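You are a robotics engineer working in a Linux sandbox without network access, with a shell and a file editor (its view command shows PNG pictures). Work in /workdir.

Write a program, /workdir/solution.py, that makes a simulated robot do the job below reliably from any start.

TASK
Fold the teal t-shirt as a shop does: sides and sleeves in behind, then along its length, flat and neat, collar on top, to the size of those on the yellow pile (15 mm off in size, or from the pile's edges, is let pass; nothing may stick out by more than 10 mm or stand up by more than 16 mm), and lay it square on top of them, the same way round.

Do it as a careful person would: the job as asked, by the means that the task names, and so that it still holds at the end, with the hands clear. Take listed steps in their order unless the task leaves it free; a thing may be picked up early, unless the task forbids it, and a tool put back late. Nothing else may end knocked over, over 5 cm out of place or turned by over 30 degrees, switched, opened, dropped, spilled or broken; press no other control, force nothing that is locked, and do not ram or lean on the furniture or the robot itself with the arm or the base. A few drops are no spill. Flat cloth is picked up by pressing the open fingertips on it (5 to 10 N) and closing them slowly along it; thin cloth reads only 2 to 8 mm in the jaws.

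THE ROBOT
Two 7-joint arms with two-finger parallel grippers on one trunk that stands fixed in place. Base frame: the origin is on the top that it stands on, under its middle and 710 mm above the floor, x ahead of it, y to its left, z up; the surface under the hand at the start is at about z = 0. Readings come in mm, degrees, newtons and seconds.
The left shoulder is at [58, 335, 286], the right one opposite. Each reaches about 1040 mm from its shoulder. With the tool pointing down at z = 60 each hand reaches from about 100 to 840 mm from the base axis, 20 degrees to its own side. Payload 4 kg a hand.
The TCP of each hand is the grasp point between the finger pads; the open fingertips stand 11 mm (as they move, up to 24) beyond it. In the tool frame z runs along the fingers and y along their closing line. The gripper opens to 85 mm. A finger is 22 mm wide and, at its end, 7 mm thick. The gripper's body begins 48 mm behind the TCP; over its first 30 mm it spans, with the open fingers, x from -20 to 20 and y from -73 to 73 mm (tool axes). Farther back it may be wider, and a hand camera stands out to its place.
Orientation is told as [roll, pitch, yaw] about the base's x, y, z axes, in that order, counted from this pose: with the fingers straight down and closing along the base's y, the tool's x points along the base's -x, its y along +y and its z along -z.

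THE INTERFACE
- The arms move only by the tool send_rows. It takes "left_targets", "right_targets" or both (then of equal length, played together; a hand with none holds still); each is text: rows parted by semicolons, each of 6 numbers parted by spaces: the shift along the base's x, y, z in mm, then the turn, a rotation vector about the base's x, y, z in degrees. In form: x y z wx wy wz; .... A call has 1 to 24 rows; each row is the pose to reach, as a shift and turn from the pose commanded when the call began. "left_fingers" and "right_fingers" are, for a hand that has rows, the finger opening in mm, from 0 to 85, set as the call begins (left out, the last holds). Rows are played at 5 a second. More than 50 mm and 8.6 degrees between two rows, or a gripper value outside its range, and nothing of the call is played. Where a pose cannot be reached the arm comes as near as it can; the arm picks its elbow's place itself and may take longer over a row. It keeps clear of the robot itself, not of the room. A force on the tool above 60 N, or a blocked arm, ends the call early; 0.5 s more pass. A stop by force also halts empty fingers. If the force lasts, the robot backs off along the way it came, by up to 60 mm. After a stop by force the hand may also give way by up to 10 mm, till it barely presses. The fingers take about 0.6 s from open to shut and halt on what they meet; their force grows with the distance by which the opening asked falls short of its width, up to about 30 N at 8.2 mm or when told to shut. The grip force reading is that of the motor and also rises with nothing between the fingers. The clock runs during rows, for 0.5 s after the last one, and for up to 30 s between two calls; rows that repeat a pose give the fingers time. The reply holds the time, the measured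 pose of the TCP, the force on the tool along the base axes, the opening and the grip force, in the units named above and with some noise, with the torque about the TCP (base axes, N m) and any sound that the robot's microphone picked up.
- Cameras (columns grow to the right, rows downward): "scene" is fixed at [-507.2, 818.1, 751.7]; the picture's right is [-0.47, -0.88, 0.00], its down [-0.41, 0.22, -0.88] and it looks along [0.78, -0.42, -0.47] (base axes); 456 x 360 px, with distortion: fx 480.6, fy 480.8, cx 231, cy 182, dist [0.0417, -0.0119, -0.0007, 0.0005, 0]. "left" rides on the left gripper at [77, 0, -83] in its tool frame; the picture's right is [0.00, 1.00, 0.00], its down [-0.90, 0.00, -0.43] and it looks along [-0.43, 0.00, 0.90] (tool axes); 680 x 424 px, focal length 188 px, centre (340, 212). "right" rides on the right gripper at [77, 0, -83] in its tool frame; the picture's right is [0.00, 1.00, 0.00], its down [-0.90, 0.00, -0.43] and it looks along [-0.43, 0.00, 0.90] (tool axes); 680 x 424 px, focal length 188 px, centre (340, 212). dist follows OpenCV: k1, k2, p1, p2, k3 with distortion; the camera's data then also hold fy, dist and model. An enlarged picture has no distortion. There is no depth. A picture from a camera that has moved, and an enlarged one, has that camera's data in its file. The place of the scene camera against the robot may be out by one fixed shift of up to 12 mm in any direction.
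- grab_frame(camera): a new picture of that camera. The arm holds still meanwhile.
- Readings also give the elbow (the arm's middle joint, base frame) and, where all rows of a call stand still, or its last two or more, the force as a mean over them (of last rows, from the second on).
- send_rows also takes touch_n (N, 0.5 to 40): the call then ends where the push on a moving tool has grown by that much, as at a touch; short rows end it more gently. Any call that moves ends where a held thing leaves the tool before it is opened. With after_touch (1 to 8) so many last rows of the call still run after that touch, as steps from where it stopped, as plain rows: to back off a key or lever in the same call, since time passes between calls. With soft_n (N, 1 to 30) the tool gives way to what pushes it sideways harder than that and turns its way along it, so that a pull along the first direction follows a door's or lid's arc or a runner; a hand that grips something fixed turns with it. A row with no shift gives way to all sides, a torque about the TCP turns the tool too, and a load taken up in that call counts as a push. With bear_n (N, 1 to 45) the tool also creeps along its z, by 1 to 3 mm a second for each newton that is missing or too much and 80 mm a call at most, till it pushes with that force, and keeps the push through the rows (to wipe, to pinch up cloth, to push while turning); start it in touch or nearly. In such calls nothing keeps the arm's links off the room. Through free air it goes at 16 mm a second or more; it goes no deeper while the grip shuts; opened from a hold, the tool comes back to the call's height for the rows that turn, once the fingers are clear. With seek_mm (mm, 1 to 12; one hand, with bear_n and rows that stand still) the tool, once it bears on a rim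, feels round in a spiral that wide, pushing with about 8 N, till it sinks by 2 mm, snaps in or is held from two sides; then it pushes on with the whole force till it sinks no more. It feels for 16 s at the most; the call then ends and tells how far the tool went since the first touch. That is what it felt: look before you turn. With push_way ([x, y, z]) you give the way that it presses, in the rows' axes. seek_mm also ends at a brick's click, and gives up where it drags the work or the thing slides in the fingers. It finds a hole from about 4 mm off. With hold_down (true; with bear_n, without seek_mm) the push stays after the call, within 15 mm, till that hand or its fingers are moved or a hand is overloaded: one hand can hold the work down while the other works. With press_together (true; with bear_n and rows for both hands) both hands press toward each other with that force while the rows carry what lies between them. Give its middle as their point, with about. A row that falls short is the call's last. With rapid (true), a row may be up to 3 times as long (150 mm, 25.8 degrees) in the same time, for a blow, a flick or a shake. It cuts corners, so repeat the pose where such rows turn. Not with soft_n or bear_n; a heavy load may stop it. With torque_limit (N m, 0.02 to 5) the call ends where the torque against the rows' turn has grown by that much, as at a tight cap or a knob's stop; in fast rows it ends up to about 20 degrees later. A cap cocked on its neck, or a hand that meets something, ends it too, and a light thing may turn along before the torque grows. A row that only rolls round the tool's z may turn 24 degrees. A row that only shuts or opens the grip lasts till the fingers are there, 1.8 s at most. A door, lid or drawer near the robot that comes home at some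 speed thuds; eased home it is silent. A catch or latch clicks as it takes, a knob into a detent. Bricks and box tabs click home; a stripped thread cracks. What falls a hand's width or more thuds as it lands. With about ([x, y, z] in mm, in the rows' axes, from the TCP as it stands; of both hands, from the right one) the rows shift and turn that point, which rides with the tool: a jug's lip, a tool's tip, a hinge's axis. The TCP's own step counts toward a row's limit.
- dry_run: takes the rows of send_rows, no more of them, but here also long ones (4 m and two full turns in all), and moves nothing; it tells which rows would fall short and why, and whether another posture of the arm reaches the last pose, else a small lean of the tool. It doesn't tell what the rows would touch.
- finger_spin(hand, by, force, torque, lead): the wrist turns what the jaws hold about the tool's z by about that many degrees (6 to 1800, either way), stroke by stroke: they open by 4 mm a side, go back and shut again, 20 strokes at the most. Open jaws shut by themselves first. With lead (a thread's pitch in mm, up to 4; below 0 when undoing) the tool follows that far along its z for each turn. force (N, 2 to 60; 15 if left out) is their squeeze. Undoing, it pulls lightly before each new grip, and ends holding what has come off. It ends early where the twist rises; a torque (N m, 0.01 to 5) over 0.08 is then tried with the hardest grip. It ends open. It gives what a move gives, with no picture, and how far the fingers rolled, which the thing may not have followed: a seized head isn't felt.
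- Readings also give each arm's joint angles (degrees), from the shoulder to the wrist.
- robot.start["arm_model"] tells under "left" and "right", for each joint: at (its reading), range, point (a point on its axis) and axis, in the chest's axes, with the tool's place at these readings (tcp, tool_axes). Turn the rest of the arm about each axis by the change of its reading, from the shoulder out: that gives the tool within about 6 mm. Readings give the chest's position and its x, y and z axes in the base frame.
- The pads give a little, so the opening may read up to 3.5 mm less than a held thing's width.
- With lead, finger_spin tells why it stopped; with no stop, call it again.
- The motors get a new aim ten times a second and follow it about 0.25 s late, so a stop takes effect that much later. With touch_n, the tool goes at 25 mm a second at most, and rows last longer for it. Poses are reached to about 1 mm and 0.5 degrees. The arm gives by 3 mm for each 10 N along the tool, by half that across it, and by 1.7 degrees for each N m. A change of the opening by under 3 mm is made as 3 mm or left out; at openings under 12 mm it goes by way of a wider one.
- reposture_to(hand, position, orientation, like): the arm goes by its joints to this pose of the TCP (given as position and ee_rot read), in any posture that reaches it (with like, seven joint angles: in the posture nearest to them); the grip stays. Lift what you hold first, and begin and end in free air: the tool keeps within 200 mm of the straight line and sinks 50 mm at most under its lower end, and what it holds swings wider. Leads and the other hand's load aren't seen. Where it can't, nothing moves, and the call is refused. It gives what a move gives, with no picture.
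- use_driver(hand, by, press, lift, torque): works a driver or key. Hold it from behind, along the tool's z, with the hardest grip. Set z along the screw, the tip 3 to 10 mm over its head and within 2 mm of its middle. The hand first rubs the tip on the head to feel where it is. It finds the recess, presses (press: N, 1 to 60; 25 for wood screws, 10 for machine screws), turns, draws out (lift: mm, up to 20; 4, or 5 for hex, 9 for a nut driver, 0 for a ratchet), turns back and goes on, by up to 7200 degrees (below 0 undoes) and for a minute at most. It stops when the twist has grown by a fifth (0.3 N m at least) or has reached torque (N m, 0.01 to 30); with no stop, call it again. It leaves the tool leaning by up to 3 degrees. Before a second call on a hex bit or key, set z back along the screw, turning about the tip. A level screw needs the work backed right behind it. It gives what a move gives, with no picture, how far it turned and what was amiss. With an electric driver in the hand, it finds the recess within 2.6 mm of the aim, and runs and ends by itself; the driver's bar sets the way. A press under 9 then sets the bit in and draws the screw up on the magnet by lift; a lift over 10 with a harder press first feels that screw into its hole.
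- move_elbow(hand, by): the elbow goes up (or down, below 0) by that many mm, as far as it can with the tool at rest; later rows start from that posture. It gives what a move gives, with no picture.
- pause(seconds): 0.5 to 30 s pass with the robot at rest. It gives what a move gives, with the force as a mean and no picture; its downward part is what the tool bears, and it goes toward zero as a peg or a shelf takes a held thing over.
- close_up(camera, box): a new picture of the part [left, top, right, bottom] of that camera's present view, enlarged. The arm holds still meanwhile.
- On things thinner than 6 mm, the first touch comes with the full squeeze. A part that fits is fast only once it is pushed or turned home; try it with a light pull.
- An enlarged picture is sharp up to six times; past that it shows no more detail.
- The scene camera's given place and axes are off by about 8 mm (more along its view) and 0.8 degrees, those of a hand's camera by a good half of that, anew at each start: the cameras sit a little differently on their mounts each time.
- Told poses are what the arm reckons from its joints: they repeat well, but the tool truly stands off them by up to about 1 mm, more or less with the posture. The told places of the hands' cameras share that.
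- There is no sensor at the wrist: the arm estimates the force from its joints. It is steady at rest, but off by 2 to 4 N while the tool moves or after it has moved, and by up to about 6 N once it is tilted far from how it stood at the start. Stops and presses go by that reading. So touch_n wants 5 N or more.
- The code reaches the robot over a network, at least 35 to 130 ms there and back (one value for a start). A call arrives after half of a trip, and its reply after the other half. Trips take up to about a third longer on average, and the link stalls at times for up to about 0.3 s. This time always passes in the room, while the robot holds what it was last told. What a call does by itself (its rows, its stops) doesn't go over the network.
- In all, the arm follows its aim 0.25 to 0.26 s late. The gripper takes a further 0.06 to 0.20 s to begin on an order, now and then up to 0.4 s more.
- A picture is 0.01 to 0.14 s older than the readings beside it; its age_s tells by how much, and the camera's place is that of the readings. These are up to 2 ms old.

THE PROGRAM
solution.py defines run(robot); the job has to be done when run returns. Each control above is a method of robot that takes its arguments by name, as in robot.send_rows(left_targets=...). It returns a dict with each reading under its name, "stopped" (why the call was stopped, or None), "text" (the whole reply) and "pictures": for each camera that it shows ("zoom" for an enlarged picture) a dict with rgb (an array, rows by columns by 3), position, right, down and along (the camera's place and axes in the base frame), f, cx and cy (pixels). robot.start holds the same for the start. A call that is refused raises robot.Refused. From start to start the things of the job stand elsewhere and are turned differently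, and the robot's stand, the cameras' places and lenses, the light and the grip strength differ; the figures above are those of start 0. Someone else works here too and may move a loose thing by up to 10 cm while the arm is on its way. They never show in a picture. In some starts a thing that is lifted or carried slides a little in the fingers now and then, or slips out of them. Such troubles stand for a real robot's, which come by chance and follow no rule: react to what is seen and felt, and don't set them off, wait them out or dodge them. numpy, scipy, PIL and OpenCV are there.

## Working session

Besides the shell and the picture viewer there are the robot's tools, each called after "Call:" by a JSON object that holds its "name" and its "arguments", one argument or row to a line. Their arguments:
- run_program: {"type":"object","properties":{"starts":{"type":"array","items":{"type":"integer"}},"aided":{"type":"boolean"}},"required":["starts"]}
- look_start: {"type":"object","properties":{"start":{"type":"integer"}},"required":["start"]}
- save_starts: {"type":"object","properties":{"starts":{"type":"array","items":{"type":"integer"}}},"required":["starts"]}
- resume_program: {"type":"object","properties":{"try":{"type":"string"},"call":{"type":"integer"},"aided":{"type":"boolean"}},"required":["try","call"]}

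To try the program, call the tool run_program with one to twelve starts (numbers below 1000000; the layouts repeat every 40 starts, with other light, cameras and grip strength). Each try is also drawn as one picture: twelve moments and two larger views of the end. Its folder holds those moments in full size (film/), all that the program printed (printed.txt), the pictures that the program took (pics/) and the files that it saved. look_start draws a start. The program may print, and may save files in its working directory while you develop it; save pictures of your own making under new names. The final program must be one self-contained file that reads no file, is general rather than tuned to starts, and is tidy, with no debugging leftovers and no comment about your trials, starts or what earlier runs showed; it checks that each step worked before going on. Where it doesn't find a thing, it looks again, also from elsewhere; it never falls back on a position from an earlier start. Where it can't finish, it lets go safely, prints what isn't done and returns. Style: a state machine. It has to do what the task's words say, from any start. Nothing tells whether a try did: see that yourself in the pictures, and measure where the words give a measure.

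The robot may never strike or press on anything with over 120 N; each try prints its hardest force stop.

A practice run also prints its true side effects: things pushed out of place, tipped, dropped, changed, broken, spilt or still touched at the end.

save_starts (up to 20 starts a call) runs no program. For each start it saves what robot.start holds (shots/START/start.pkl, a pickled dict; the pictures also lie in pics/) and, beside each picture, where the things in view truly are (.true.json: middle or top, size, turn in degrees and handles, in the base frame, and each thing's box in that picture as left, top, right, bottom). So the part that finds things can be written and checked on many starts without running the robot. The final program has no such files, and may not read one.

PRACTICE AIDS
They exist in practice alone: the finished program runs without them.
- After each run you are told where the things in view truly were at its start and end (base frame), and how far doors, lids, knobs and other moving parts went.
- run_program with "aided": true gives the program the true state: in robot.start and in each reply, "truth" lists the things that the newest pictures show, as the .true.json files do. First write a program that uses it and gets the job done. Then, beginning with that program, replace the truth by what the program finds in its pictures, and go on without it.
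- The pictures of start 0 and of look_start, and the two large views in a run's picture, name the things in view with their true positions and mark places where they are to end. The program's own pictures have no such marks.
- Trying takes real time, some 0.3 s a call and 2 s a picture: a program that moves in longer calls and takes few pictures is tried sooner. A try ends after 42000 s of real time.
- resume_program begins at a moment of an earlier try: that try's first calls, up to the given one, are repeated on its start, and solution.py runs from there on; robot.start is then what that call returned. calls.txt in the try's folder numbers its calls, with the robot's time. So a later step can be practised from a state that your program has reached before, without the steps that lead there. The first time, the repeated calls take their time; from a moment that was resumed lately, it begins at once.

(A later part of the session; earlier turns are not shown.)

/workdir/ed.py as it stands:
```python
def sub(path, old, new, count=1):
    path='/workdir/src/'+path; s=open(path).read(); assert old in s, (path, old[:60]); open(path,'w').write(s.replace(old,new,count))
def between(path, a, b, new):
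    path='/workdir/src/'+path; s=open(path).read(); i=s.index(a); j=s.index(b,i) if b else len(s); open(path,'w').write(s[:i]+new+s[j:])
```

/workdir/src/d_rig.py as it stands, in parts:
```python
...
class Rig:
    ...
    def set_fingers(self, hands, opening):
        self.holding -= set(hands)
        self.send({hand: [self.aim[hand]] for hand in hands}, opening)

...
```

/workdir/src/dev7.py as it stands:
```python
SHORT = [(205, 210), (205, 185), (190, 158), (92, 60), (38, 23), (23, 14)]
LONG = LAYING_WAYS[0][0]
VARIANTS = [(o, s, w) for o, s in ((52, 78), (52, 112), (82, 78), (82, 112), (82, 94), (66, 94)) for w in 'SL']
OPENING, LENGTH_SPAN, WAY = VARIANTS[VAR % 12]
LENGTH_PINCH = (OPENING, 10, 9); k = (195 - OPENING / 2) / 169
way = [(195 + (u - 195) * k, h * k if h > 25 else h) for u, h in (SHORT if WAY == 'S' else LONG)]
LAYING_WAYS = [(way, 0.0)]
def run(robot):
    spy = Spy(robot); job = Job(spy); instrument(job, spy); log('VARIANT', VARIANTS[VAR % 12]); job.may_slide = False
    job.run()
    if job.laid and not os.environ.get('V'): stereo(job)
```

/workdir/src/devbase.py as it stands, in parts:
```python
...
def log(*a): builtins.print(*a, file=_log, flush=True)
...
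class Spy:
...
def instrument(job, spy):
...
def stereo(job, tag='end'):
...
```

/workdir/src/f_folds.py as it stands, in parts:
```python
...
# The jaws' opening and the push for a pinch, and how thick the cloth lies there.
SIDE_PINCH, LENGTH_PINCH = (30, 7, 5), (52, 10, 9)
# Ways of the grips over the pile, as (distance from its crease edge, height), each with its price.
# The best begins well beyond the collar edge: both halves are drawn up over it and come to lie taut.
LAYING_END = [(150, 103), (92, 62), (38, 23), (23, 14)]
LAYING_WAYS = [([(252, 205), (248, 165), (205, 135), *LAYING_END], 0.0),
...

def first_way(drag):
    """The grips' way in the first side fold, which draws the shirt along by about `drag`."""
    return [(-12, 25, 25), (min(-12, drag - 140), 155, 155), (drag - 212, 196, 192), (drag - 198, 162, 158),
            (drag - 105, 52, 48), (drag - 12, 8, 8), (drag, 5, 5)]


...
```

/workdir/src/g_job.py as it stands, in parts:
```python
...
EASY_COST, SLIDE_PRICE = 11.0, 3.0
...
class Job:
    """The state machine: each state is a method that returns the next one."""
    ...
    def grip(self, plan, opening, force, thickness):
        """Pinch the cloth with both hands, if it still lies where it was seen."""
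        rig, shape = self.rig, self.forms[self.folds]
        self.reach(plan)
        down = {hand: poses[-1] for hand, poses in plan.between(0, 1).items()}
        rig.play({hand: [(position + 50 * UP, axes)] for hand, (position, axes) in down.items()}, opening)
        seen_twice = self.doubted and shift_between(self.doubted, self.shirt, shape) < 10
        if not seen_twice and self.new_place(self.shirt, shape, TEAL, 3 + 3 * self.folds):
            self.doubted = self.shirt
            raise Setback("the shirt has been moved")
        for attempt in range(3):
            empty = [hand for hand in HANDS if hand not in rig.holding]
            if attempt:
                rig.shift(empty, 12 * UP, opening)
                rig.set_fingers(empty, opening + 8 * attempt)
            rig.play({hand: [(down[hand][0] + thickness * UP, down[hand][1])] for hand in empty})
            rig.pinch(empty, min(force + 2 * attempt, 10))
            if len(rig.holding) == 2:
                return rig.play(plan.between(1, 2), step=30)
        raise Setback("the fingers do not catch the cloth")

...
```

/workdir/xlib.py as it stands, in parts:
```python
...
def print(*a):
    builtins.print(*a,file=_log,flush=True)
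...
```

```bash
cd /workdir; cat src/b_arms.py src/e_see.py src/e_eyes.py
```

```text
# ---------------------------------------------------------------- the arms

WRIST_LENGTH = 309.5
# Capsules round an arm: column, upper arm, forearm, wrist, camera, plug, knuckles, fingers.
LIMB_RADII = np.array([50.0, 55.0, 50.0, 45.0, 36.0, 24.0, 26.0, 20.0])
HAND_LIMBS = np.array([[[0, 0, -WRIST_LENGTH], [0, 0, -100]], [[70, 0, -100], [55, 0, -150]],
                       [[-40, 0, -100], [-40, 0, -110]], [[0, -42, -52], [0, 42, -52]],
                       [[0, 0, -40], [0, 0, 0]]], float)
# The camera post between the arms: foot, bracket and pole.
POST_RADII = np.array([48.0, 32.0, 20.0])
POST = np.array([[[0, 0, 0], [0, 0, 40]], [[45, 0, 85], [-90, 0, 85]],
                 [[0, 0, 85], [-260, 0, 1115]]], float)


class Chain:
    """One arm's kinematics, worked out for many postures at once."""

    def __init__(self, start, hand):
        model = start["arm_model"][hand]
        chest, axes = np.array(start["chest position"], float), np.array(start["chest axes"], float)
        self.at, self.limits = np.array(model["at"], float), np.array(model["range"], float)
        self.points = np.array(model["point"]) @ axes + chest
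        self.axes = np.array(model["axis"]) @ axes
        self.axes /= np.linalg.norm(self.axes, axis=1)[:, None]
        self.tcp = np.array(model["tcp"]) @ axes + chest
        self.tool = (np.array(model["tool_axes"]) @ axes).T
        self.foot = self.points[0] * [1, 1, 0]

    def forward(self, joints):
        """TCP, tool axes, and each joint's point and axis."""
        rotation, shift, points, axes = np.eye(3), np.zeros(joints.shape[:-1] + (3,)), [], []
        for i, (point, axis) in enumerate(zip(self.points, self.axes)):
            points.append(rotation @ point + shift)
            axes.append(np.broadcast_to(rotation @ axis, shift.shape))
            rotation = rotation @ turn(axis, joints[..., i] - self.at[i])
            shift = points[-1] - rotation @ point
        return rotation @ self.tcp + shift, rotation @ self.tool, np.stack(points, -2), np.stack(axes, -2)

    def follow(self, joints, position, axes, rounds=2, swivel=None):
        """The least joint motion that reaches a pose; `swivel` fixes the upper arm's turn."""
        for _ in range(rounds):
            tcp, tool, points, pivots = self.forward(joints)
            twist = 0.5 * np.cross(tool, axes, axis=-2).sum(-1)
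            error = np.concatenate([(position - tcp) / 400, twist], -1)
            jacobian = np.concatenate([np.cross(pivots, tcp[:, None] - points) / 400, pivots], -1)
            if swivel is not None:
                error = np.column_stack([error, np.radians(swivel - joints[:, 2])])
                jacobian = np.concatenate([jacobian, np.tile(np.eye(7)[:, 2:3], (len(joints), 1, 1))], -1)
            gram = jacobian.swapaxes(1, 2) @ jacobian + 1e-4 * np.eye(error.shape[1])
            step = (jacobian @ np.linalg.solve(gram, error[..., None]))[..., 0]
            joints = joints + np.degrees(step / np.maximum(1, np.abs(step).max(1, keepdims=True) / 0.5))
        return joints

    def posture(self, position, axes, swivel):
        """Elbow-up postures for the given poses."""
        wrist = position - WRIST_LENGTH * axes[:, :, 2] - self.foot
        joints = np.tile([0.0, 35, 0, 80, 0, 55, 0], (len(axes), 1))
        joints[:, 0] = np.degrees(np.arctan2(wrist[:, 1], wrist[:, 0])) * self.axes[0, 2]
        _, tool, _, pivots = self.forward(joints)
        sine = np.einsum("ni,ni->n", np.cross(tool[:, :, 1], axes[:, :, 1]), pivots[:, 6])
        joints[:, 6] = np.degrees(np.arctan2(sine, np.einsum("ni,ni->n", tool[:, :, 1], axes[:, :, 1])))
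        return wrap(self.follow(joints, position, axes, 9, swivel))

    def limbs(self, joints):
        """The end points of the arm's capsules, and its TCP."""
        tcp, tool, points, _ = self.forward(joints)
        nodes = np.stack([np.broadcast_to(self.foot, tcp.shape)] + [points[..., i, :] for i in (1, 3, 5)], -2)
        hand = tcp[..., None, None, :] + HAND_LIMBS @ tool.swapaxes(-1, -2)[..., None, :, :]
        return np.concatenate([np.stack([nodes[..., :-1, :], nodes[..., 1:, :]], -2), hand], -3), tcp

    def clearance(self, limbs):
        """How far another arm's limbs keep from the upright line through this arm's shoulder."""
        line = self.foot + np.array([[0 * UP, 550 * UP]])
        return (segment_gaps(line, limbs) - LIMB_RADII).min((-1, -2))


class Room:
    """The space that the arms keep to: over the work and round their own feet."""

    def __init__(self, chains, things=()):
        ring = turn(UP, np.arange(0, 360, 30)) @ X_AXIS
        self.feet = [chain.foot for chain in chains.values()]
        spots = [foot + 190 * ring for foot in self.feet]
        spots += [point + margin * ring for points, margin in things for point in points]
        self.walls = ConvexHull(np.concatenate(spots)[:, :2]).equations

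    def depth(self, points):
        return -(points[..., :2] @ self.walls[:, :2].T + self.walls[:, 2]).max(-1)


def arm_trouble(chain, joints, limbs, room):
    """How far postures break the margins to the joint limits, the table, the room and the post."""
    slack = np.minimum(joints - chain.limits[:, 0], chain.limits[:, 1] - joints)
    low = limbs[..., 1:7, :, 2].min(-1) - LIMB_RADII[1:7]
    inside = room.depth(limbs[..., 1:, :, :]).min(-1) - LIMB_RADII[1:]
    post = segment_gaps(limbs[..., 1:, :, :], POST) - LIMB_RADII[1:, None] - POST_RADII
    own = segment_gaps(limbs[..., 3:, :, :], limbs[..., :2, :, :]) - LIMB_RADII[3:, None] - LIMB_RADII[:2]
    return (2 * short_of(slack, np.array([6, 6, 6, 4, 6, 6, 6])).sum(-1) + 2 * short_of(joints[..., 3], 22)
            + short_of(low.min(-1), 20) + 0.5 * short_of(inside.min(-1), 0)
            + short_of(post.min((-1, -2)), 22) + short_of(own.min((-1, -2)), 18))


def gap_between(left, right):
    return (segment_gaps(left, right) - LIMB_RADII[:, None] - LIMB_RADII).min((-1, -2))


# ---------------------------------------------------------------- reading pictures

def joined(right, left):
    """A whole outline, counter-clockwise in (u, v), from its two halves."""
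    return np.vstack([np.array(right, float) * [1, -1], left[::-1]])


# Half outlines, with u from the hem edge toward the collar.
NECK = [(388, 60), (397, 50), (389, 38), (383.5, 10)]
OPEN_SIDE = [(0, 148.5), (231, 150.5), (217, 187), (296, 236), (335, 179), (352, 146), *NECK]
FIRST_SIDE, STRIP_SIDE = [(0, 65), (385, 67), *NECK], [(0, 75), (380, 78), *NECK]
PILE_SIDE = [(0, 20), (4, 55), (10, 76), (21, 83), (156, 85), (168, 78), (180, 55), (189, 45), (183, 18)]
SHIRT, STRIP, PILE = (joined(half, half) for half in (OPEN_SIDE, STRIP_SIDE, PILE_SIDE))
HALF_FOLDED = {-1: joined(FIRST_SIDE, OPEN_SIDE), 1: joined(OPEN_SIDE, FIRST_SIDE)}
# The top shirt of the pile: its box in its own frame, its top, and the height of its visible rim.
PILE_LOW, PILE_HIGH = np.array([-3.5, -90.0]), np.array([195.5, 90.0])
PILE_MIDDLE, PILE_TOP, PILE_RIM = 96.0, 41.0, 30.0
PACKET_TOP = PILE_TOP + 13
CLEAR_ROWS = 222  # Below this row a hand camera sees its own fingers.


class View:
    """A picture, with the means to lay it flat on a level plane."""

    def __init__(self, picture, correction=np.zeros(6), clear_slope=np.inf):
        self.told = np.array(picture["position"], float), np.array([picture[n] for n in ("right", "down", "along")]).T
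        self.eye, self.axes = self.corrected(correction)
        self.focal = np.array([picture["f"], picture.get("fy", picture["f"])])
        self.centre = np.array([picture["cx"], picture["cy"]])
        self.radial = picture.get("dist", [0, 0])[:2]
        self.clear_slope = clear_slope
        self.rgb = cv2.GaussianBlur(np.asarray(picture["rgb"], np.float32), (0, 0), 0.7)

    def corrected(self, correction):
        """The camera's place and axes, given its shift and turn on the mount."""
        eye, axes = self.told
        return eye + axes @ correction[:3], axes @ Rotation.from_rotvec(correction[3:], degrees=True).as_matrix()

    def project(self, points):
        """Pixels of points, and whether they are in clear sight."""
        rays = (points - self.eye) @ self.axes
        slope = rays[..., :2] / np.maximum(rays[..., 2:], 1)
        square = np.minimum((slope ** 2).sum(-1, keepdims=True), 1)
        pixels = self.centre + self.focal * slope * (1 + self.radial[0] * square + self.radial[1] * square ** 2)
        steep = self.eye[2] - points[..., 2] > 0.3 * np.linalg.norm(rays, axis=-1)
        inside = ((pixels > 1) & (pixels < np.array(self.rgb.shape[1::-1]) - 2)).all(-1)
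        return pixels, inside & steep & (rays[..., 2] > 1) & (slope[..., 1] < self.clear_slope)

    def shades(self, points):
        """How teal and how yellow a grid of points looks, and which of them are in sight."""
        pixels, seen = self.project(points)
        red, green, blue = np.moveaxis(cv2.remap(self.rgb, pixels.astype(np.float32), None, cv2.INTER_LINEAR), -1, 0)
        light = (red + green + blue) / 3 + 8
        teal, yellow = ((green + blue) / 2 - red) / light, (green - blue) / light
        return {"teal": np.where(np.abs(yellow + 0.04) < 0.21, teal, np.minimum(teal, 0.1)),
                "yellow": np.where(np.abs(red - green - 0.3 * light) < 0.3 * light, yellow, np.minimum(yellow, 0.3)),
                "seen": seen}


class Colour:
    """The shade that marks a cloth: `sure` inside it, `edge` on its outline, `bare` beside it."""

    def __init__(self, name, sure, edge, bare):
        self.name, self.sure, self.edge, self.bare = name, sure, edge, bare


TEAL, YELLOW = Colour("teal", 0.27, 0.11, -0.07), Colour("yellow", 0.5, 0.45, 0.36)


class Sheet:
    """A level grid of points in a frame."""

    def __init__(self, frame, low, high, z, pitch):
        self.frame, self.low, self.z, self.pitch = frame, np.array(low, float), z, pitch
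        self.u, self.v = np.meshgrid(*(np.arange(a, b, pitch) for a, b in zip(low, high)), indexing="ij")
        self.points = frame.at(self.u, self.v, z)

    def at(self, rows, columns):
        return self.frame.at(self.low[0] + self.pitch * rows, self.low[1] + self.pitch * columns, self.z)


def evidence(views, sheet, colour):
    """+1 where any view shows the cloth, below 0 where they show something else, 0 where unknown."""
    cloth, bare = np.zeros((2, *sheet.u.shape), bool)
    for view in views:
        shade = view.shades(sheet.points)
        cloth |= shade["seen"] & (shade[colour.name] > colour.sure)
        bare |= shade["seen"] & (shade[colour.name] < colour.bare)
    cloth = ndimage.binary_fill_holes(ndimage.binary_opening(cloth, iterations=2))
    return np.where(cloth, 1.0, -0.4 * bare).astype(np.float32)


def best_match(votes, sheet, shape, headings=range(-180, 180, 5)):
    """The place of a shape that agrees best with the votes, the share of it seen there, and their overlap."""
    middle = (shape.min(0) + shape.max(0)) / 2
    half = int(np.linalg.norm(shape - middle, axis=1).max() / sheet.pitch) + 7
    size, padded, best = 2 * half + 1, np.pad(votes, half), (-np.inf,)
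    for heading in headings:
        corners = np.round((shape - middle) @ turn(UP, heading)[:2, :2].T / sheet.pitch + half).astype(np.int32)
        inside = cv2.fillPoly(np.zeros((size, size), np.uint8), [corners[:, ::-1].copy()], 1)
        stencil = (1.6 * inside - 0.6 * cv2.dilate(inside, np.ones((11, 11), np.uint8))).astype(np.float32)
        _, score, _, (column, row) = cv2.minMaxLoc(cv2.matchTemplate(padded, stencil, cv2.TM_CCORR))
        if score > best[0]:
            covered = padded[row:row + size, column:column + size][inside > 0]
            frame = Frame(sheet.at(row, column), sheet.frame.heading + heading).moved(*-middle)
            overlap = (covered > 0).sum() / max(1, (votes > 0).sum() + (covered < 0).sum())
            best = score, frame, (covered > 0).mean(), overlap
    return best[1:]


def trace(view, sheet, colour):
    """The outline of the largest patch of a colour where it is in clear sight, and how much of it that is."""
    shade = view.shades(sheet.points)
    patches, count = ndimage.label(ndimage.binary_opening(shade["seen"] & (shade[colour.name] > colour.edge), iterations=2))
    weights = ndimage.sum(shade[colour.name] > colour.sure, patches, range(count + 1))[1:]
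    if not count or weights.max() * sheet.pitch ** 2 < 4000:
        return np.zeros((0, 3)), 0.0
    patch = (patches == 1 + np.argmax(weights)).astype(np.uint8)
    columns, rows = max(cv2.findContours(patch, cv2.RETR_EXTERNAL, cv2.CHAIN_APPROX_NONE)[0], key=len)[::2, 0].T
    beside = ndimage.binary_dilation((shade["teal"] < TEAL.bare) & (patch == 0), iterations=6)
    clear = (beside & ndimage.binary_erosion(shade["seen"], iterations=3))[rows, columns]
    return sheet.at(rows[clear], columns[clear]), clear.mean()


def distances(points, shape):
    """Signed distances of (u, v) points from a shape's outline, outside being positive."""
    sides = np.roll(shape, -1, 0) - shape
    offsets = points[:, None, :2] - shape
    offsets = offsets - np.clip((offsets * sides).sum(-1) / (sides ** 2).sum(-1), 0, 1)[..., None] * sides
    nearest = np.linalg.norm(offsets, axis=-1).argmin(1)
    offset, side = offsets[np.arange(len(points)), nearest], sides[nearest]
    return np.linalg.norm(offset, axis=1) * np.sign(offset[:, 0] * side[:, 1] - offset[:, 1] * side[:, 0])


def fit_shape(outline, frame, shape):
    """The frame near `frame` in which a shape lies on an outline, and the share of the outline that fits."""
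    if len(outline) < 30:
        return frame, 0.0
    pivot = frame.moved(shape[:, 0].mean(), 0)

    def place(numbers):
        return pivot.moved(*numbers).moved(-shape[:, 0].mean(), 0)

    numbers = np.zeros(3)
    for loss, scale in (("soft_l1", 8), ("cauchy", 2)):
        numbers = optimize.least_squares(lambda x: distances(place(x).local(outline), shape), numbers,
                                         loss=loss, f_scale=scale, diff_step=1e-3, x_scale=[3, 3, 1]).x
    return place(numbers), np.mean(np.abs(distances(place(numbers).local(outline), shape)) < 7)


def fit_pile(outline, heading):
    """The frame of the pile's top shirt, whichever way round it lies, and the share of the outline that fits."""
    middle = Frame((outline.min(0) + outline.max(0)) / 2, heading)
    fits = [fit_shape(outline, middle.moved(0, 0, by).moved(-PILE_MIDDLE, 0), PILE) for by in range(0, 360, 45)]
    return min(fits, key=lambda fit: np.minimum(np.abs(distances(fit[0].local(outline), PILE)), 12).mean())


def shift_between(first, second, shape):
    """How far a shape's points lie apart in two frames, on average."""
    return np.linalg.norm(first.at(*shape.T) - second.at(*shape.T), axis=1).mean()


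def surround(shape, margin):
    """The u and v of eight points that lie `margin` outside a shape."""
    ways = (turn(UP, np.arange(22.5, 360, 45)) @ X_AXIS)[:, :2]
    return (shape[np.argmax(shape @ ways.T, 0)] + margin * ways).T


def calibrate(sightings, frame):
    """A camera's shift and turn on its mount, and the flat shirt's frame, from (view, outline) pairs."""
    rays = [(outline[::3] - view.eye) @ view.axes for view, outline in sightings]

    def misfit(numbers):
        errors = [numbers[3:] / [3, 3, 3, 0.3, 0.3, 0.3]]
        for (view, outline), own in zip(sightings, rays):
            eye, axes = view.corrected(numbers[3:])
            ways = own @ axes.T
            points = eye + ways * (outline[0, 2] - eye[2]) / ways[:, 2:]
            errors.append(0.4 * np.clip(distances(frame.moved(*numbers[:3]).local(points), SHIRT), -25, 25))
        return np.concatenate(errors)

    numbers = optimize.least_squares(misfit, np.full(9, 0.01), loss="soft_l1").x
    return numbers[3:], frame.moved(*numbers[:3])


def edge_line(points, side, low, high):
    """Offset and slope of one side's edge between u = `low` and `high`, for (u, v) points."""
    middle = (points[:, 1].min() + points[:, 1].max()) / 2
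    edge = points[(points[:, 0] > low) & (points[:, 0] < high) & (side * (points[:, 1] - middle) > 0)]
    if len(edge) < 10:
        raise Setback("an edge of the shirt is out of sight")
    return optimize.least_squares(lambda x: x[0] + x[1] * edge[:, 0] - edge[:, 1], [np.median(edge[:, 1]), 0],
                                  loss="cauchy", f_scale=2, x_scale=[100, 1]).x


# ---------------------------------------------------------------- pointing the hand cameras

class Eyes:
    """Takes pictures with the hand cameras from places where nothing is in the way."""

    def __init__(self, rig):
        self.rig, self.random = rig, np.random.default_rng(1)
        self.mount, self.lens, self.corrections = {}, {}, {}
        for hand in HANDS:
            picture, (position, axes) = rig.robot.start["pictures"][hand], rig.pose(hand)
            self.mount[hand] = ((np.array(picture["position"]) - position) @ axes,
                                axes.T @ np.array([picture[name] for name in ("right", "down", "along")]).T)
            self.lens[hand] = picture["f"], np.array([picture["cx"], picture["cy"]]), picture["rgb"].shape[1]

    def viewpoint(self, hand, points, room, unlike=()):
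        """Joints that bring all `points` into the hand's picture, and what that view costs."""
        chain, (offset, camera), (focal, centre, width) = self.rig.chains[hand], self.mount[hand], self.lens[hand]
        middle = points.mean(0)
        mean, spread = np.array([0, 0, 380, 0, 0, 0, 0.0]), np.array([110, 110, 90, 150, 18, 18, 12.0])
        numbers = self.random.normal(mean, spread, (900, 7))
        for shrink in (0.35, 0.15, 0.06, 0.0):
            axes = tool_axes(*numbers[:, 3:6].T)
            eye = middle + numbers[:, :3]
            joints = chain.posture(eye - axes @ offset, axes, numbers[:, 6])
            limbs, tcp = chain.limbs(joints)
            rays = (points - eye[:, None]) @ axes @ camera
            pixels = centre + focal * rays[..., :2] / np.maximum(rays[..., 2:], 1)
            outside = short_of(pixels, 12).sum(-1) + short_of([width - 12, CLEAR_ROWS], pixels).sum(-1)
            sight = np.stack(np.broadcast_arrays(eye[:, None], points), -2)
            hidden = short_of(segment_gaps(sight, limbs[:, :3]) - LIMB_RADII[:3], 5).max(-1).mean(-1)
            crowded = short_of(self.rig.chains[other_hand(hand)].clearance(limbs), 150)
            alike = sum(1 + np.cos(np.radians(numbers[:, 3] - yaw)) for yaw in unlike)
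            cost = (2 * arm_trouble(chain, joints, limbs, room) + np.linalg.norm(tcp + axes @ offset - eye, axis=1)
                    + short_of(tcp[:, 2], 170) + 0.6 * outside.mean(-1) + 0.1 * outside.max(-1) + hidden
                    + 0.3 * crowded + 4 * alike + 0.02 * numbers[:, 2] + 0.04 * np.hypot(*numbers[:, :2].T)
                    + 0.005 * np.abs(joints - self.rig.joints(hand)).sum(1))
            best = np.argsort(cost)[:6]
            chosen = numbers[best]
            numbers = np.vstack([chosen, self.random.normal(np.repeat(chosen, 50, 0), shrink * spread)])
        return dict(hand=hand, joints=joints[best[0]], cost=cost[best[0]], yaw=chosen[0, 3],
                    limbs=limbs[best[0]], sight=sight[best[0]])

    def face(self, points, room, hands, unlike, favour):
        """Move the better placed camera over `points`; a calibrated one may cost `favour` more."""
        options = []
        for tries in ((0,), (0, 4), (4, 4)):
            views = [self.viewpoint(hand, points, room, unlike) for hand in hands]
            for view in views:
                view["cost"] += favour * (view["hand"] not in self.corrections)
            for view in sorted(views, key=lambda view: view["cost"]):
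                goals = self.rig.aside(view["hand"], view["limbs"][None], room, view["sight"])
                moves, trouble = self.rig.route({view["hand"]: view["joints"], **goals}, room, tries)
                options.append((view["cost"] + 6 * trouble, view, moves, trouble))
                if trouble < SLIGHT_TROUBLE:
                    break
            _, view, moves, trouble = min(options, key=lambda option: option[0])
            if options[-1][-1] < SLIGHT_TROUBLE and view["hand"] in self.corrections or trouble < 1:
                break
        self.rig.travel(moves, trouble)
        return view["hand"], view["yaw"]

    def read(self, camera, picture):
        if camera not in HANDS:
            return View(picture)
        focal, centre, _ = self.lens[camera]
        return View(picture, self.corrections.get(camera, np.zeros(6)), (CLEAR_ROWS + 8 - centre[1]) / focal)

    def take(self, camera):
        return self.read(camera, self.rig.robot.grab_frame(camera=camera)["pictures"][camera])
```

```bash
cd /workdir; ls runs | tail -14; python rep2.py '028*' 2>&1 | tail -30; cat rep2.py; cat ev.py
```

```text
027_start898
027_start938
028_start494
028_start534
028_start574
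028_start614
028_start654
028_start694
028_start734
028_start774
028_start814
028_start854
028_start894
028_start934
494 jaws 3.6/4.4 4.0/4.4 7.2/5.5 | w [150 154] 2nd 1 [1, -3, -8, 9] | pitch -9 23 roll -1 -7 | top 82.0
534 jaws 4.0/3.6 3.6/4.4 7.6/8.0 | w [144 156] 2nd 1 [-3, 6, 6, 2] | pitch -8 25 roll 1 -5 | top 70.0
574 jaws 3.6/4.0 3.6/3.2 6.8/7.6 | w [142 152] 2nd 1 [4, -4, -2, 5] | pitch -1 20 roll 1 -4 | top 74.0
614 jaws 3.2/3.6 4.4/4.4 7.6/7.6 | w [148 153] 2nd 1 [2, 10, 2, -4] | pitch -2 21 roll 1 -4 | top 72.0
654 jaws 4.5/4.5 3.5/4.5 8.5/8.0 | w [149 158] 2nd 1 [-1, 10, 5, -4] | pitch -7 25 roll 0 -3 | top 79.0
694 jaws 3.2/3.2 4.0/3.5 6.5/7.5 | w [143 156] 2nd 1 [-14, 3, 13, -13] | pitch -8 25 roll 0 -3 | top 77.0
734 jaws 3.2/3.2 4.1/3.6 6.9/6.4 | w [139 155] 2nd 1 [0, 9, 4, 3] | pitch -1 20 roll 1 -2 | top 75.0
774 jaws 4.0/3.5 3.2/3.5 8.8/8.0 | w [151 156] 2nd 1 [-2, -1, 3, 3] | pitch 0 20 roll 0 -3 | top 72.0
814 jaws 3.8/3.8 3.2/3.8 8.0/7.0 | w [151 155] 2nd 1 [-1, 2, 0, 3] | pitch -5 20 roll 0 -3 | top 74.0
854 jaws 4.4/3.6 4.0/4.0 8.0/7.2 | w [150 154] 2nd 1 [-2, 3, 6, -4] | pitch -3 22 roll 1 -2 | top 73.0
894 jaws 3.6/4.0 3.6/3.6 8.1/6.8 | w [131 150] 2nd 1 [-8, -3, 8, -9] | pitch -2 23 roll 0 -3 | top 75.0
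934 jaws 3.8/3.8 3.8/3.8 7.3/6.6 | w [146 156] 2nd 1 [0, -3, 0, -3] | pitch -3 22 roll 2 -3 | top 76.0
import sys,glob,re,ast,numpy as np,cv2
from v2 import *
ims=[];strips=[]
for a in sys.argv[1:]:
  for d in sorted(glob.glob('runs/'+a),key=lambda s:(s[:8],int(s.split('start')[1]))):
    try: L=open(d+'/log.txt').read().split('\n')
    except OSError: continue
    n=d.split('start')[1];out=[];jaws=[];ed=[];side=0;pl=[0]*14
    for i,l in enumerate(L):
        if l.startswith('shut'): jaws.append('/'.join(re.search(r'op (\S+)',L[i+k])[1] for k in (1,2)))
        if l.startswith('  edge_line'): ed.append(ast.literal_eval(l[12:])[1])
        if 'packet [' in l: out.append(l[l.index('['):])
        if l.startswith('plan fold_onto') and len(jaws)<3 and "'left'" in l and "'right'" in l: pl=ast.literal_eval(l[l.rindex('['):])
        if l.startswith('SETBACK'): out.append(l[8:60])
        if l.startswith('  new_place') and 'None' not in l: out.append(l[12:])
    P=load(d,'check_packetz');S=load(d,'measure_pile');Z=load(d,'check_shirtz')
    if S: o,h=S[0]['shirt'];side=int(np.sign(np.cross([np.cos(np.radians(h)),np.sin(np.radians(h)),0],S[0]['pile'][0]-o)[2]))
    print(n,'jaws',*jaws,'| w',np.round(np.array(ed[-1])-ed[-2]).astype(int) if ed else '','2nd',side,*out,'| pitch',pl[1],pl[7],'roll',pl[5],pl[11],'| top',P and P[-1]['truth'] and teal(P[-1])['top_z'])
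    for r in P[-1:]:
        o,h=r['pile'];res=1.0;im=rect(fix(r),o,h,-35,225,-125,125,res,54);cv2.rectangle(im,(35,30),(215,229),(0,0,255),1)
        cv2.putText(im,n+(' top %.0f'%teal(r)['top_z'] if r['truth'] else ''),(5,15),0,.45,(0,0,255),1);ims.append(im)
    if S and Z:
        o,h=S[-1]['shirt'];im=rect(fix(Z[-1]),o,h,-30,420,-125,125,1.2,9);cv2.putText(im,n,(5,15),0,.45,(0,0,255),1);strips.append(im)
cv2.imwrite('tmp/m.png',mont(ims,6));cv2.imwrite('tmp/s.png',mont(strips,6))
import sys,glob,cv2,numpy as np
from v2 import *
from hm4 import heights
# ev.py ncols stereo(0/1) globs : end views
ims=[]
for a in sys.argv[3:]:
  for d in sorted(glob.glob('runs/'+a),key=lambda s:(s[:8],int(s.split('start')[1]))):
    rs=load(d,'endz')
    if not rs: continue
    r=rs[0];o,h=r['pile'];im=rect(fix(r),o,h,-40,240,-135,135,1.1,55);cv2.rectangle(im,(int(45/1.1),int(44.5/1.1)),(int(225/1.1),int(243.5/1.1)),(0,0,255),1)
    top=teal(r)['top_z'] if r['truth'] else 0
    cv2.putText(im,d[5:].replace('_start',':')+' top %.0f'%top,(5,15),0,.45,(0,0,255),1);ims.append(im)
    if int(sys.argv[2]) and len(rs)>2:
        Z,ok,Q=heights(rs,o,h,np.arange(40,88.,1.5));z=Z[ok];print(d,'top',top,'pct',np.percentile(z,[5,25,50,75,95,99.5]))
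        im=cv2.applyColorMap(np.clip((Z-45)*7,0,255).astype('u1'),cv2.COLORMAP_JET);im[~ok]=0;im=cv2.resize(im,None,fx=2/1.1,fy=2/1.1,interpolation=cv2.INTER_NEAREST)
        cv2.rectangle(im,(int(45/1.1),int(44.5/1.1)),(int(225/1.1),int(243.5/1.1)),(255,255,255),1);ims.append(im)
cv2.imwrite('tmp/m.png',mont(ims,int(sys.argv[1])))
```

```bash
cd /workdir; python ev.py 4 1 '028_start774' '028_start814' '028_start854' '028_start934' '028_start534' '028_start614'
```

```text
runs/028_start774 top 72.0 pct [58.45 65.5  67.   70.   71.5  73.  ]
runs/028_start814 top 74.0 pct [64.  68.5 71.5 73.  77.5 79. ]
runs/028_start854 top 73.0 pct [53.5 62.5 65.5 70.  71.5 73. ]
runs/028_start934 top 76.0 pct [58.  65.5 70.  71.5 77.5 79. ]
runs/028_start534 top 70.0 pct [56.5 61.  62.5 65.5 67.  68.5]
runs/028_start614 top 72.0 pct [58.  62.5 64.  67.  68.5 70. ]
```

View /workdir/tmp/m.png

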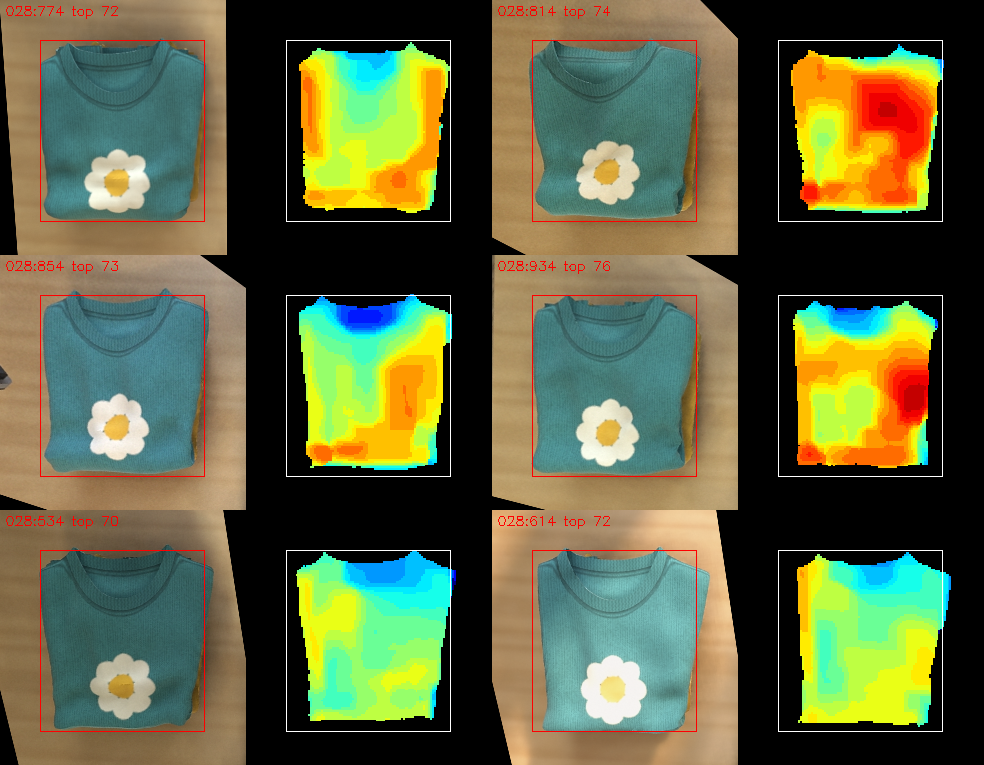

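```bash
cd /workdir; cat lay.py | head -30; python lay.py | head -45; cat mall.sh; cat msum.py; cat an3.py
```

```text
import json,pickle,numpy as np
def things(n): return sum([json.load(open(f'/workdir/shots/{n%40}/pics/000_{c}.true.json'))['things'] for c in ('left','right','scene')],[])
def layout(n):
    T=things(n);t=[t for t in T if t['name'].startswith('teal')][0]
    c=np.array(t['own_corners']);o=(c[0]+c[1])/2;o[2]=0
    U=np.array(t['neck'])-o;a=np.degrees(np.arctan2(U[1],U[0]))
    P=[p for p in T if p['name'].startswith('folded') and p['centre'][2]>20]
    if not P:
        x,y,b={20:(-112.2,107.1,56.4),23:(-144.7,79.0,47.0)}[n%40];return o,a,np.array([x+96*np.cos(np.radians(b)),y+96*np.sin(np.radians(b)),0]),b
    p=P[0];return o,a,np.array(p['centre'])*[1,1,0],a+(p['yaw']+90-a+90)%180-90
def start(n): return pickle.load(open(f'/workdir/shots/{n%40}/start.pkl','rb'))
if __name__=='__main__':
    for n in range(40):
        o,a,p,b=layout(n);U=np.array([np.cos(np.radians(a)),np.sin(np.radians(a)),0]);V=np.cross([0,0,1],U)
        j=[t for t in things(n) if t['name'].startswith('yellow sham')]
        r=lambda q:'(%4.0f %4.0f)'%((q-o)@U,(q-o)@V)
        print(n,'hem',o[:2].round(),'%.0f'%a,'| pile',None if p is None else (p[:2].round().tolist(),round(b),r(p)),'| box',r(np.array(j[0]['centre'])) if j else None)
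0 hem [215. 204.] 10 | pile ([234.0, 628.0], -10, '(  94  413)') | box (  60 -313)
1 hem [114.   2.] -2 | pile ([266.0, 372.0], -24, '( 141  374)') | box ( 227 -339)
2 hem [176. 226.] 4 | pile ([192.0, 534.0], 2, '(  38  306)') | box ( 128 -379)
3 hem [176. 276.] 4 | pile ([232.0, 642.0], 3, '(  82  361)') | box ( 128 -379)
4 hem [176. 250.] 3 | pile ([226.0, 637.0], -16, '(  72  383)') | box ( 135 -352)
5 hem [188.  64.] 9 | pile ([237.0, 488.0], -13, '( 117  411)') | box (  90 -325)
6 hem [169. 260.] 5 | pile ([179.0, 667.0], 21, '(  47  404)') | box (  83 -312)
7 hem [176. 326.] 4 | pile ([266.0, 667.0], 2, '( 114  334)') | box ( 128 -379)
8 hem [126. -24.] 4 | pile ([262.0, 332.0], 13, '( 161  346)') | box ( 128 -379)
9 hem [124.  60.] 10 | pile ([261.0, 485.0], -10, '( 207  396)') | box ( 104 -324)
10 hem [179. -18.] -0 | pile ([273.0, 399.0], 5, '(  91  418)') | box ( 153 -324)
11 hem [114. -60.] 1 | pile ([361.0, 340.0], 12, '( 252  398)') | box ( 162 -334)
12 hem [226. 124.] -86 | pile ([515.0, 86.0], -75, '(  59  286)') | box None
13 hem [129. 129.] 3 | pile ([166.0, 530.0], 1, '(  61  398)') | box ( 132 -330)
14 hem [176. 176.] 4 | pile ([248.0, 512.0], 1, '(  96  330)') | box ( 128 -379)
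15 hem [153. 150.] 11 | pile ([251.0, 563.0], 30, '( 177  385)') | box ( 116 -323)
16 hem [138. 236.] 1 | pile ([206.0, 634.0], -5, '(  73  397)') | box ( 189 -332)
17 hem [158. 248.] 4 | pile ([281.0, 648.0], 6, '( 152  390)') | box ( 145 -353)
18 hem [ 496. -138.] 85 | pile ([187.0, -63.0], 110, '(  49  314)') | box None
19 hem [ 524. -116.] 97 | pile ([203.0, -124.0], 105, '(  34  319)') | box None
20 hem [ 142. -194.] 54 | pile ([-59.0, 187.0], 56, '( 191  386)') | box ( 117 -328)
21 hem [ 78. -52.] -2 | pile ([281.0, 351.0], 11, '( 192  409)') | box ( 211 -335)
22 hem [198. 158.] 9 | pile ([194.0, 557.0], -26, '(  58  395)') | box (  85 -318)
23 hem [ 163. -156.] 52 | pile ([-79.0, 149.0], 47, '(  92  378)') | box (  84 -331)
24 hem [176. 276.] 4 | pile ([420.0, 664.0], -2, '( 271  370)') | box ( 128 -379)
25 hem [ 522. -141.] 92 | pile ([184.0, -56.0], 101, '(  94  335)') | box ( 162 -326)
26 hem [146. 230.] 5 | pile ([154.0, 593.0], -14, '(  42  361)') | box ( 153 -338)
27 hem [190. 138.] -2 | pile ([291.0, 528.0], -7, '(  88  393)') | box ( 151 -327)
28 hem [ 543. -142.] 96 | pile ([198.0, -56.0], 83, '( 120  335)') | box None
29 hem [ 534. -116.] 100 | pile ([180.0, -74.0], 70, '( 100  342)') | box None
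30 hem [169. 182.] 6 | pile ([288.0, 599.0], -9, '( 163  402)') | box (  75 -335)
31 hem [133. 248.] 1 | pile ([166.0, 595.0], 29, '(  39  346)') | box ( 191 -345)
32 hem [ 512. -146.] 90 | pile ([197.0, -102.0], 78, '(  46  315)') | box None
33 hem [203. 292.] 0 | pile ([175.0, 650.0], 23, '( -26  358)') | box ( 125 -336)
34 hem [222. -36.] 8 | pile ([274.0, 348.0], 9, '( 104  373)') | box (  66 -319)
35 hem [148. 182.] 4 | pile ([227.0, 554.0], -28, '( 107  365)') | box ( 157 -338)
36 hem [128. 208.] -8 | pile ([128.0, 516.0], 8, '( -45  305)') | box ( 201 -325)
37 hem [226. 124.] -86 | pile ([573.0, 120.0], -67, '(  29  346)') | box None
38 hem [158. 166.] 9 | pile ([168.0, 534.0], -24, '(  68  361)') | box ( 122 -333)
39 hem [194. 244.] 11 | pile ([253.0, 681.0], -10, '( 140  419)') | box (  81 -307)
#!/bin/bash
printf '%s\n' "$@" | xargs -P2 -I{} sh -c 'OMP_NUM_THREADS=1 V=1 timeout 900 python mock1.py {} 2>&1 | grep -v "^     \|^rows\|^post\|^   T\|^  shirt" > tmp/o{}.txt'
import sys,re
for n in sys.argv[1:]:
    L=['','']+open('tmp/o%s.txt'%n).read().split('\n');c={}
    for l in L:
        m=re.match(r'plan (\w+) trouble (\S+) cost (\S+)',l)
        if m: c.setdefault(m[1],[]).append(m[3])
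    print(n,'|',*c.get('fold_first_side',[]),'|',*c.get('fold_second_side',[]),'|',*c.get('fold_onto_pile',['-'])[:4],'..',c.get('fold_onto_pile',['-'])[-1],'slide'*any('slide_pile' in l for l in L),*[l.split()[-1] for l in L if l.startswith('  route') and float(l.split()[-1])>4][:8],sorted({l[:70] for l in L if l.startswith(('SETB','Not','Trace'))}) or '',re.sub(r'^\d+ | repostures|bad 0 \[\]','',L[-2])[:110])
import sys,glob,re,ast,pickle,cv2
from v2 import load,fix,rect
exec(open('solution.py').read())
def view(r): return View(r['pic'],r['corr'])
def collar(p,top):
    t=[]
    for s in (1,-1):
        q=p[(s*p[:,1]>22)&(s*p[:,1]<72)];q=q[q[:,0]>q[:,0].max()-2.5];t.append(q.mean(0))
    return np.array(t)
def flower(r,f,box,z):
    sh=Sheet(f,*box,z,1);s=view(r).shades(sh.points);m=ndimage.binary_fill_holes(s['teal']>.11)&(s['teal']<.11);m=ndimage.binary_opening(m,iterations=3)
    l,n=ndimage.label(m);m=l==1+np.argmax(ndimage.sum(m,l,range(1,n+1)));return sh.u[m].mean(),sh.v[m].mean()
rows=[]
for a in sys.argv[1:]:
  for d in sorted(glob.glob('runs/'+a),key=lambda s:(s[:8],int(s.split('start')[1]))):
    Z=load(d,'check_shirtz');P=load(d,'check_packetz');M=load(d,'measure_pile')
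    if len(Z)<2 or not P: continue
    L=open(d+'/log.txt').read().split('\n');f2=Frame(*M[0]['shirt'])
    o,_=trace(view(Z[-1]),Sheet(f2,(-30,-150),(430,150),9,1),TEAL);p=f2.local(o)[:,:2]
    def w(p,lo,hi): q=p[(p[:,0]>lo)&(p[:,0]<hi)];return np.array([q[:,1].max(),q[:,1].min()])
    pf=Frame(*P[0]['pile']);o,_=trace(view(P[0]),Sheet(pf,(-40,-150),(240,150),56,1),TEAL);q=pf.local(o)[:,:2]
    c0,c1=collar(p,0),collar(q,0);m0,m1=c0[:,1].mean(),c1[:,1].mean()
    s=(w(p,330,375)-m0)*[1,-1];mid=w(p,180,220);e=(w(q,120,185)-m1)*[1,-1];lo=w(q,10,45)
    i=[i for i,l in enumerate(L) if l.startswith('plan fold_onto') and "'left'" in l and "'right'" in l]
    j=max(k for k,l in enumerate(L) if l=='STATE fold_onto_pile');c=[L[k] for k in i if k>j];c=[l for l in c[:4] if float(l.split()[3])<.5][:1] or [min(c[:4],key=lambda l:float(l.split()[5]))]
    x=ast.literal_eval(c[0][c[0].rindex('['):]);way=[L[k] for k in i if k>j].index(c[0]);st=ast.literal_eval(c[0][c[0].index('{'):c[0].index('}')+1])
    k=[k for k,l in enumerate(L) if l.startswith('shut')][-1];op=lambda k:[float(re.search(r'op (\S+)',L[k+m])[1]) for m in (1,2)]
    ks=[n for n in range(k+1,len(L)) if L[n].startswith('rows')];late=[op(n) for n in ks];late=late[[max(o)>15 for o in late].index(True)-1]
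    order=[0,1] if st['left'][0]==-1 else [1,0]
    side=int(np.sign(f2.local(Frame(*M[0]['pile']).origin)[1]))
    r=dict(name=d[5:].replace('_start',':'),s=s,e=e,fl=e-s,mid=mid,lo=lo,skew=m1-m0,jaw=np.array(op(k))[order],late=np.array(late)[order],x=np.array(x[:12]).reshape(2,6)[order],way=way,side=side,turn=wrap(pf.heading-f2.heading),hem=w(p,5,40),m0=m0,order=order[0])
    rows.append(r)
    print(r['name'].ljust(8),'s %2.0f %2.0f'%tuple(s),'flare %3.0f %3.0f'%tuple(e-s),'skew %3.0f'%r['skew'],'mid %3.0f %3.0f'%tuple(mid),'jaw %.1f %.1f'%tuple(r['jaw']),'late %.1f %.1f'%tuple(r['late']),'w%d'%way,'p %3d %3d'%tuple(r['x'][:,1]),'dp %3d %3d'%tuple(r['x'][:,2]),'r2 %3d %3d'%tuple(r['x'][:,4]),'r3 %3d %3d'%tuple(r['x'][:,5]),'sd',side,order[0])
pickle.dump(rows,open('tmp/rows.pkl','wb'))
```

```bash
cd /workdir; cp -r src src_028; cd src; python - <<'E'
import sys; sys.path.insert(0,'..')
from ed import *
import inspect; print(inspect.getsource(sub))
E
cat ../ed.py; cat ../build.sh
```

```text
def sub(path, old, new, count=1):
    path='/workdir/src/'+path; s=open(path).read(); assert old in s, (path, old[:60]); open(path,'w').write(s.replace(old,new,count))

def sub(path, old, new, count=1):
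    path='/workdir/src/'+path; s=open(path).read(); assert old in s, (path, old[:60]); open(path,'w').write(s.replace(old,new,count))
def between(path, a, b, new):
    path='/workdir/src/'+path; s=open(path).read(); i=s.index(a); j=s.index(b,i) if b else len(s); open(path,'w').write(s[:i]+new+s[j:])
#!/bin/bash
# build.sh LAST...  -> solution.py
cd /workdir/src; cat a_geometry.py b_arms.py c_plan.py d_rig.py e_see.py e_eyes.py f_folds.py "$@" > ../solution.py
```

```bash
cd /workdir; python - <<'E'
from ed import *
sub('f_folds.py',"(30, 7, 5), (52, 10, 9)","(30, 7, 5), (70, 10, 9)")
between('f_folds.py',"LAYING_END =","\n\ndef first_way",'''LAYING_END = [(152, 98), (97, 59), (46, 23), (32, 14)]
LAYING_WAYS = [([(249, 196), (245, 157), (204, 128), *LAYING_END], 0.0),
               ([(230, 196), (228, 160), (200, 131), *LAYING_END], 2.5),
               ([(217, 196), (217, 162), (196, 133), *LAYING_END], 6.0),
               ([(205, 196), (205, 166), (190, 138), *LAYING_END], 10.0)]
''')
sub('g_job.py',"rig.set_fingers(empty, opening + 8 * attempt)","rig.set_fingers(empty, opening + 7 * attempt)")
open('src/dev7.py','w').write('''if VAR % 2: EASY_COST, SLIDE_PRICE = 3.5, 1.0
def run(robot):
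    spy = Spy(robot); job = Job(spy); instrument(job, spy); log('VARIANT', VAR % 2)
    job.run()
    if job.laid and not os.environ.get('V'): stereo(job)
''')
E
./build.sh g_job.py devbase.py dev7.py; cat mock1.py | head -30
```

```text
import sys,pickle,json,os,time
import lay
os.makedirs('/workdir/tmp/x_start'+sys.argv[1],exist_ok=True);os.chdir('/workdir/tmp/x_start'+sys.argv[1])
exec(open('/workdir/solution.py').read().replace("open('log.txt', 'w')","sys.stdout if os.environ.get('V') else open(os.devnull,'w')").replace("pickle.dump(","(lambda *a:0)("))
class Mock:
    class Refused(Exception):pass
    def __init__(s,n):
        s.start=lay.start(n);s.start['truth']=lay.things(n);s.n=n
        s.a={h:Chain(s.start,h) for h in HANDS};s.q={h:np.array(s.start[h+'_joint angles'],float) for h in HANDS};s.t=0;s.moves=0
        s.c={h:(np.array(s.start[h+'_position']),TOOL_DOWN) for h in HANDS};s.worst=[]
    def rep(s,cam=None):
        d=dict(s.start);d['time']=s.t
        for h in HANDS: d[h+'_position']=s.c[h][0].round(1).tolist();d[h+'_ee_rot']=Rotation.from_matrix(s.c[h][1]@TOOL_DOWN).as_euler('xyz',degrees=True).round(2).tolist();d[h+'_joint angles']=s.q[h].round(1).tolist()
        if cam:
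            p=dict(s.start['pictures'][cam])
            if cam in HANDS:
                t,R=s.c[cam];p.update(position=t+R@[77,0,-83],right=R@[0,1,0],down=R@[-.9,0,-.43],along=R@[-.43,0,.9])
                p['rgb']=s.render(p)
            d['pictures']={cam:p}
        return d
    def render(s,p):
        o,a,c,b=lay.layout(s.n)
        if c is None: c,b=np.array([-60,200,0.]),a
        f=Frame(o,a);pf=Frame(c+s.slid,b).moved(-96,0);shape=SHIRT.copy()
        if s.pinches>=1: f=f.moved(0,-45-s.drag);shape=HALF_FOLDED[-1].copy()
        if s.pinches>=2: f=f.moved(0,48);shape=STRIP.copy()
        if s.pinches>=3: f=pf.moved(-201,0);shape[:,0]=np.maximum(shape[:,0],199)
        ray=(np.stack([*np.meshgrid(np.arange(680.)-340,np.arange(424.)-212),np.full((424,680),188.)],-1))@np.array([p['right'],p['down'],p['along']])
        im=np.zeros((424,680,3),'u1');im[:]=(180,145,110)
        for fr,sh,z,col in ((pf,PILE,30,(190,150,55)),(f,shape,[3,3,9,55][min(s.pinches,3)],(65,125,125))):
```

```bash
cd /workdir; time ./mall.sh 1084 1093 1103 1106 1115 1116 1118 1113 1100 1102 1111 1119; python msum.py 1084 1093 1103 1106 1115 1116 1118 1113 1100 1102 1111 1119
```

```text
Still running in the background as job /tmp/bash_jobs.1000/d2ae857cb713 (pid 10728).
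```

```bash
cd /workdir; cat /tmp/bash_jobs.1000/d2ae857cb713/rc 2>/dev/null; cat /tmp/bash_jobs.1000/d2ae857cb713/stdout; cat /tmp/bash_jobs.1000/d2ae857cb713/stderr; pgrep -af mock1 | head; grep -n "LENGTH_PINCH =\|LAYING_END =" solution.py
```

```text
0
1084 | 0.6 0.6 | 0.6 | 5.4 0.2 4.4 0.0 .. 9.5   cpu 149 t 130 18 
1093 | 0.1 0.0 | 0.0 | 3.8 11.2 2.4 0.0 .. 28.5   cpu 131 t 131 18 
1103 | 0.1 0.1 | 0.1 | 7.2 5.0 29.9 18.1 .. 4.9   cpu 93 t 135 19 
1106 | 1.2 0.7 | 0.7 | 5.6 0.2 3.1 0.0 .. 2.8 slide  cpu 161 t 156 21 
1115 | 0.3 0.3 | 0.3 | 4.0 0.2 3.2 0.0 .. 23.9   cpu 137 t 135 19 
1116 | 0.8 0.6 | 0.6 | 5.4 20.5 2.5 0.0 .. 36.6   cpu 123 t 145 21 
1118 | 0.2 0.1 | 0.1 | 5.4 6.6 2.9 0.0 .. 15.4   cpu 123 t 135 19 
1113 | 0.7 0.8 | 0.6 | 12.2 8.9 0.7 63.7 .. 2.9 slide  cpu 173 t 171 24 
1100 | 0.4 0.5 | 0.5 | 20.8 9.1 11.8 4.7 .. 4.4   cpu 117 t 154 23 
1102 | 0.1 0.0 | 0.0 | 4.7 0.2 3.2 0.0 .. 2.5 slide  cpu 162 t 171 24 
1111 | 1.9 0.9 0.5 0.4 | 0.4 | 5.8 4.1 36.2 0.6 .. 2.5 slide  cpu 208 t 177 25 
1119 | 0.6 0.5 | 0.5 | 7.7 0.1 8.2 0.2 .. 3.6 slide  cpu 152 t 160 22 

real	15m19.036s
user	27m42.648s
sys	0m38.808s
788:SIDE_PINCH, LENGTH_PINCH = (30, 7, 5), (70, 10, 9)
791:LAYING_END = [(152, 98), (97, 59), (46, 23), (32, 14)]
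```

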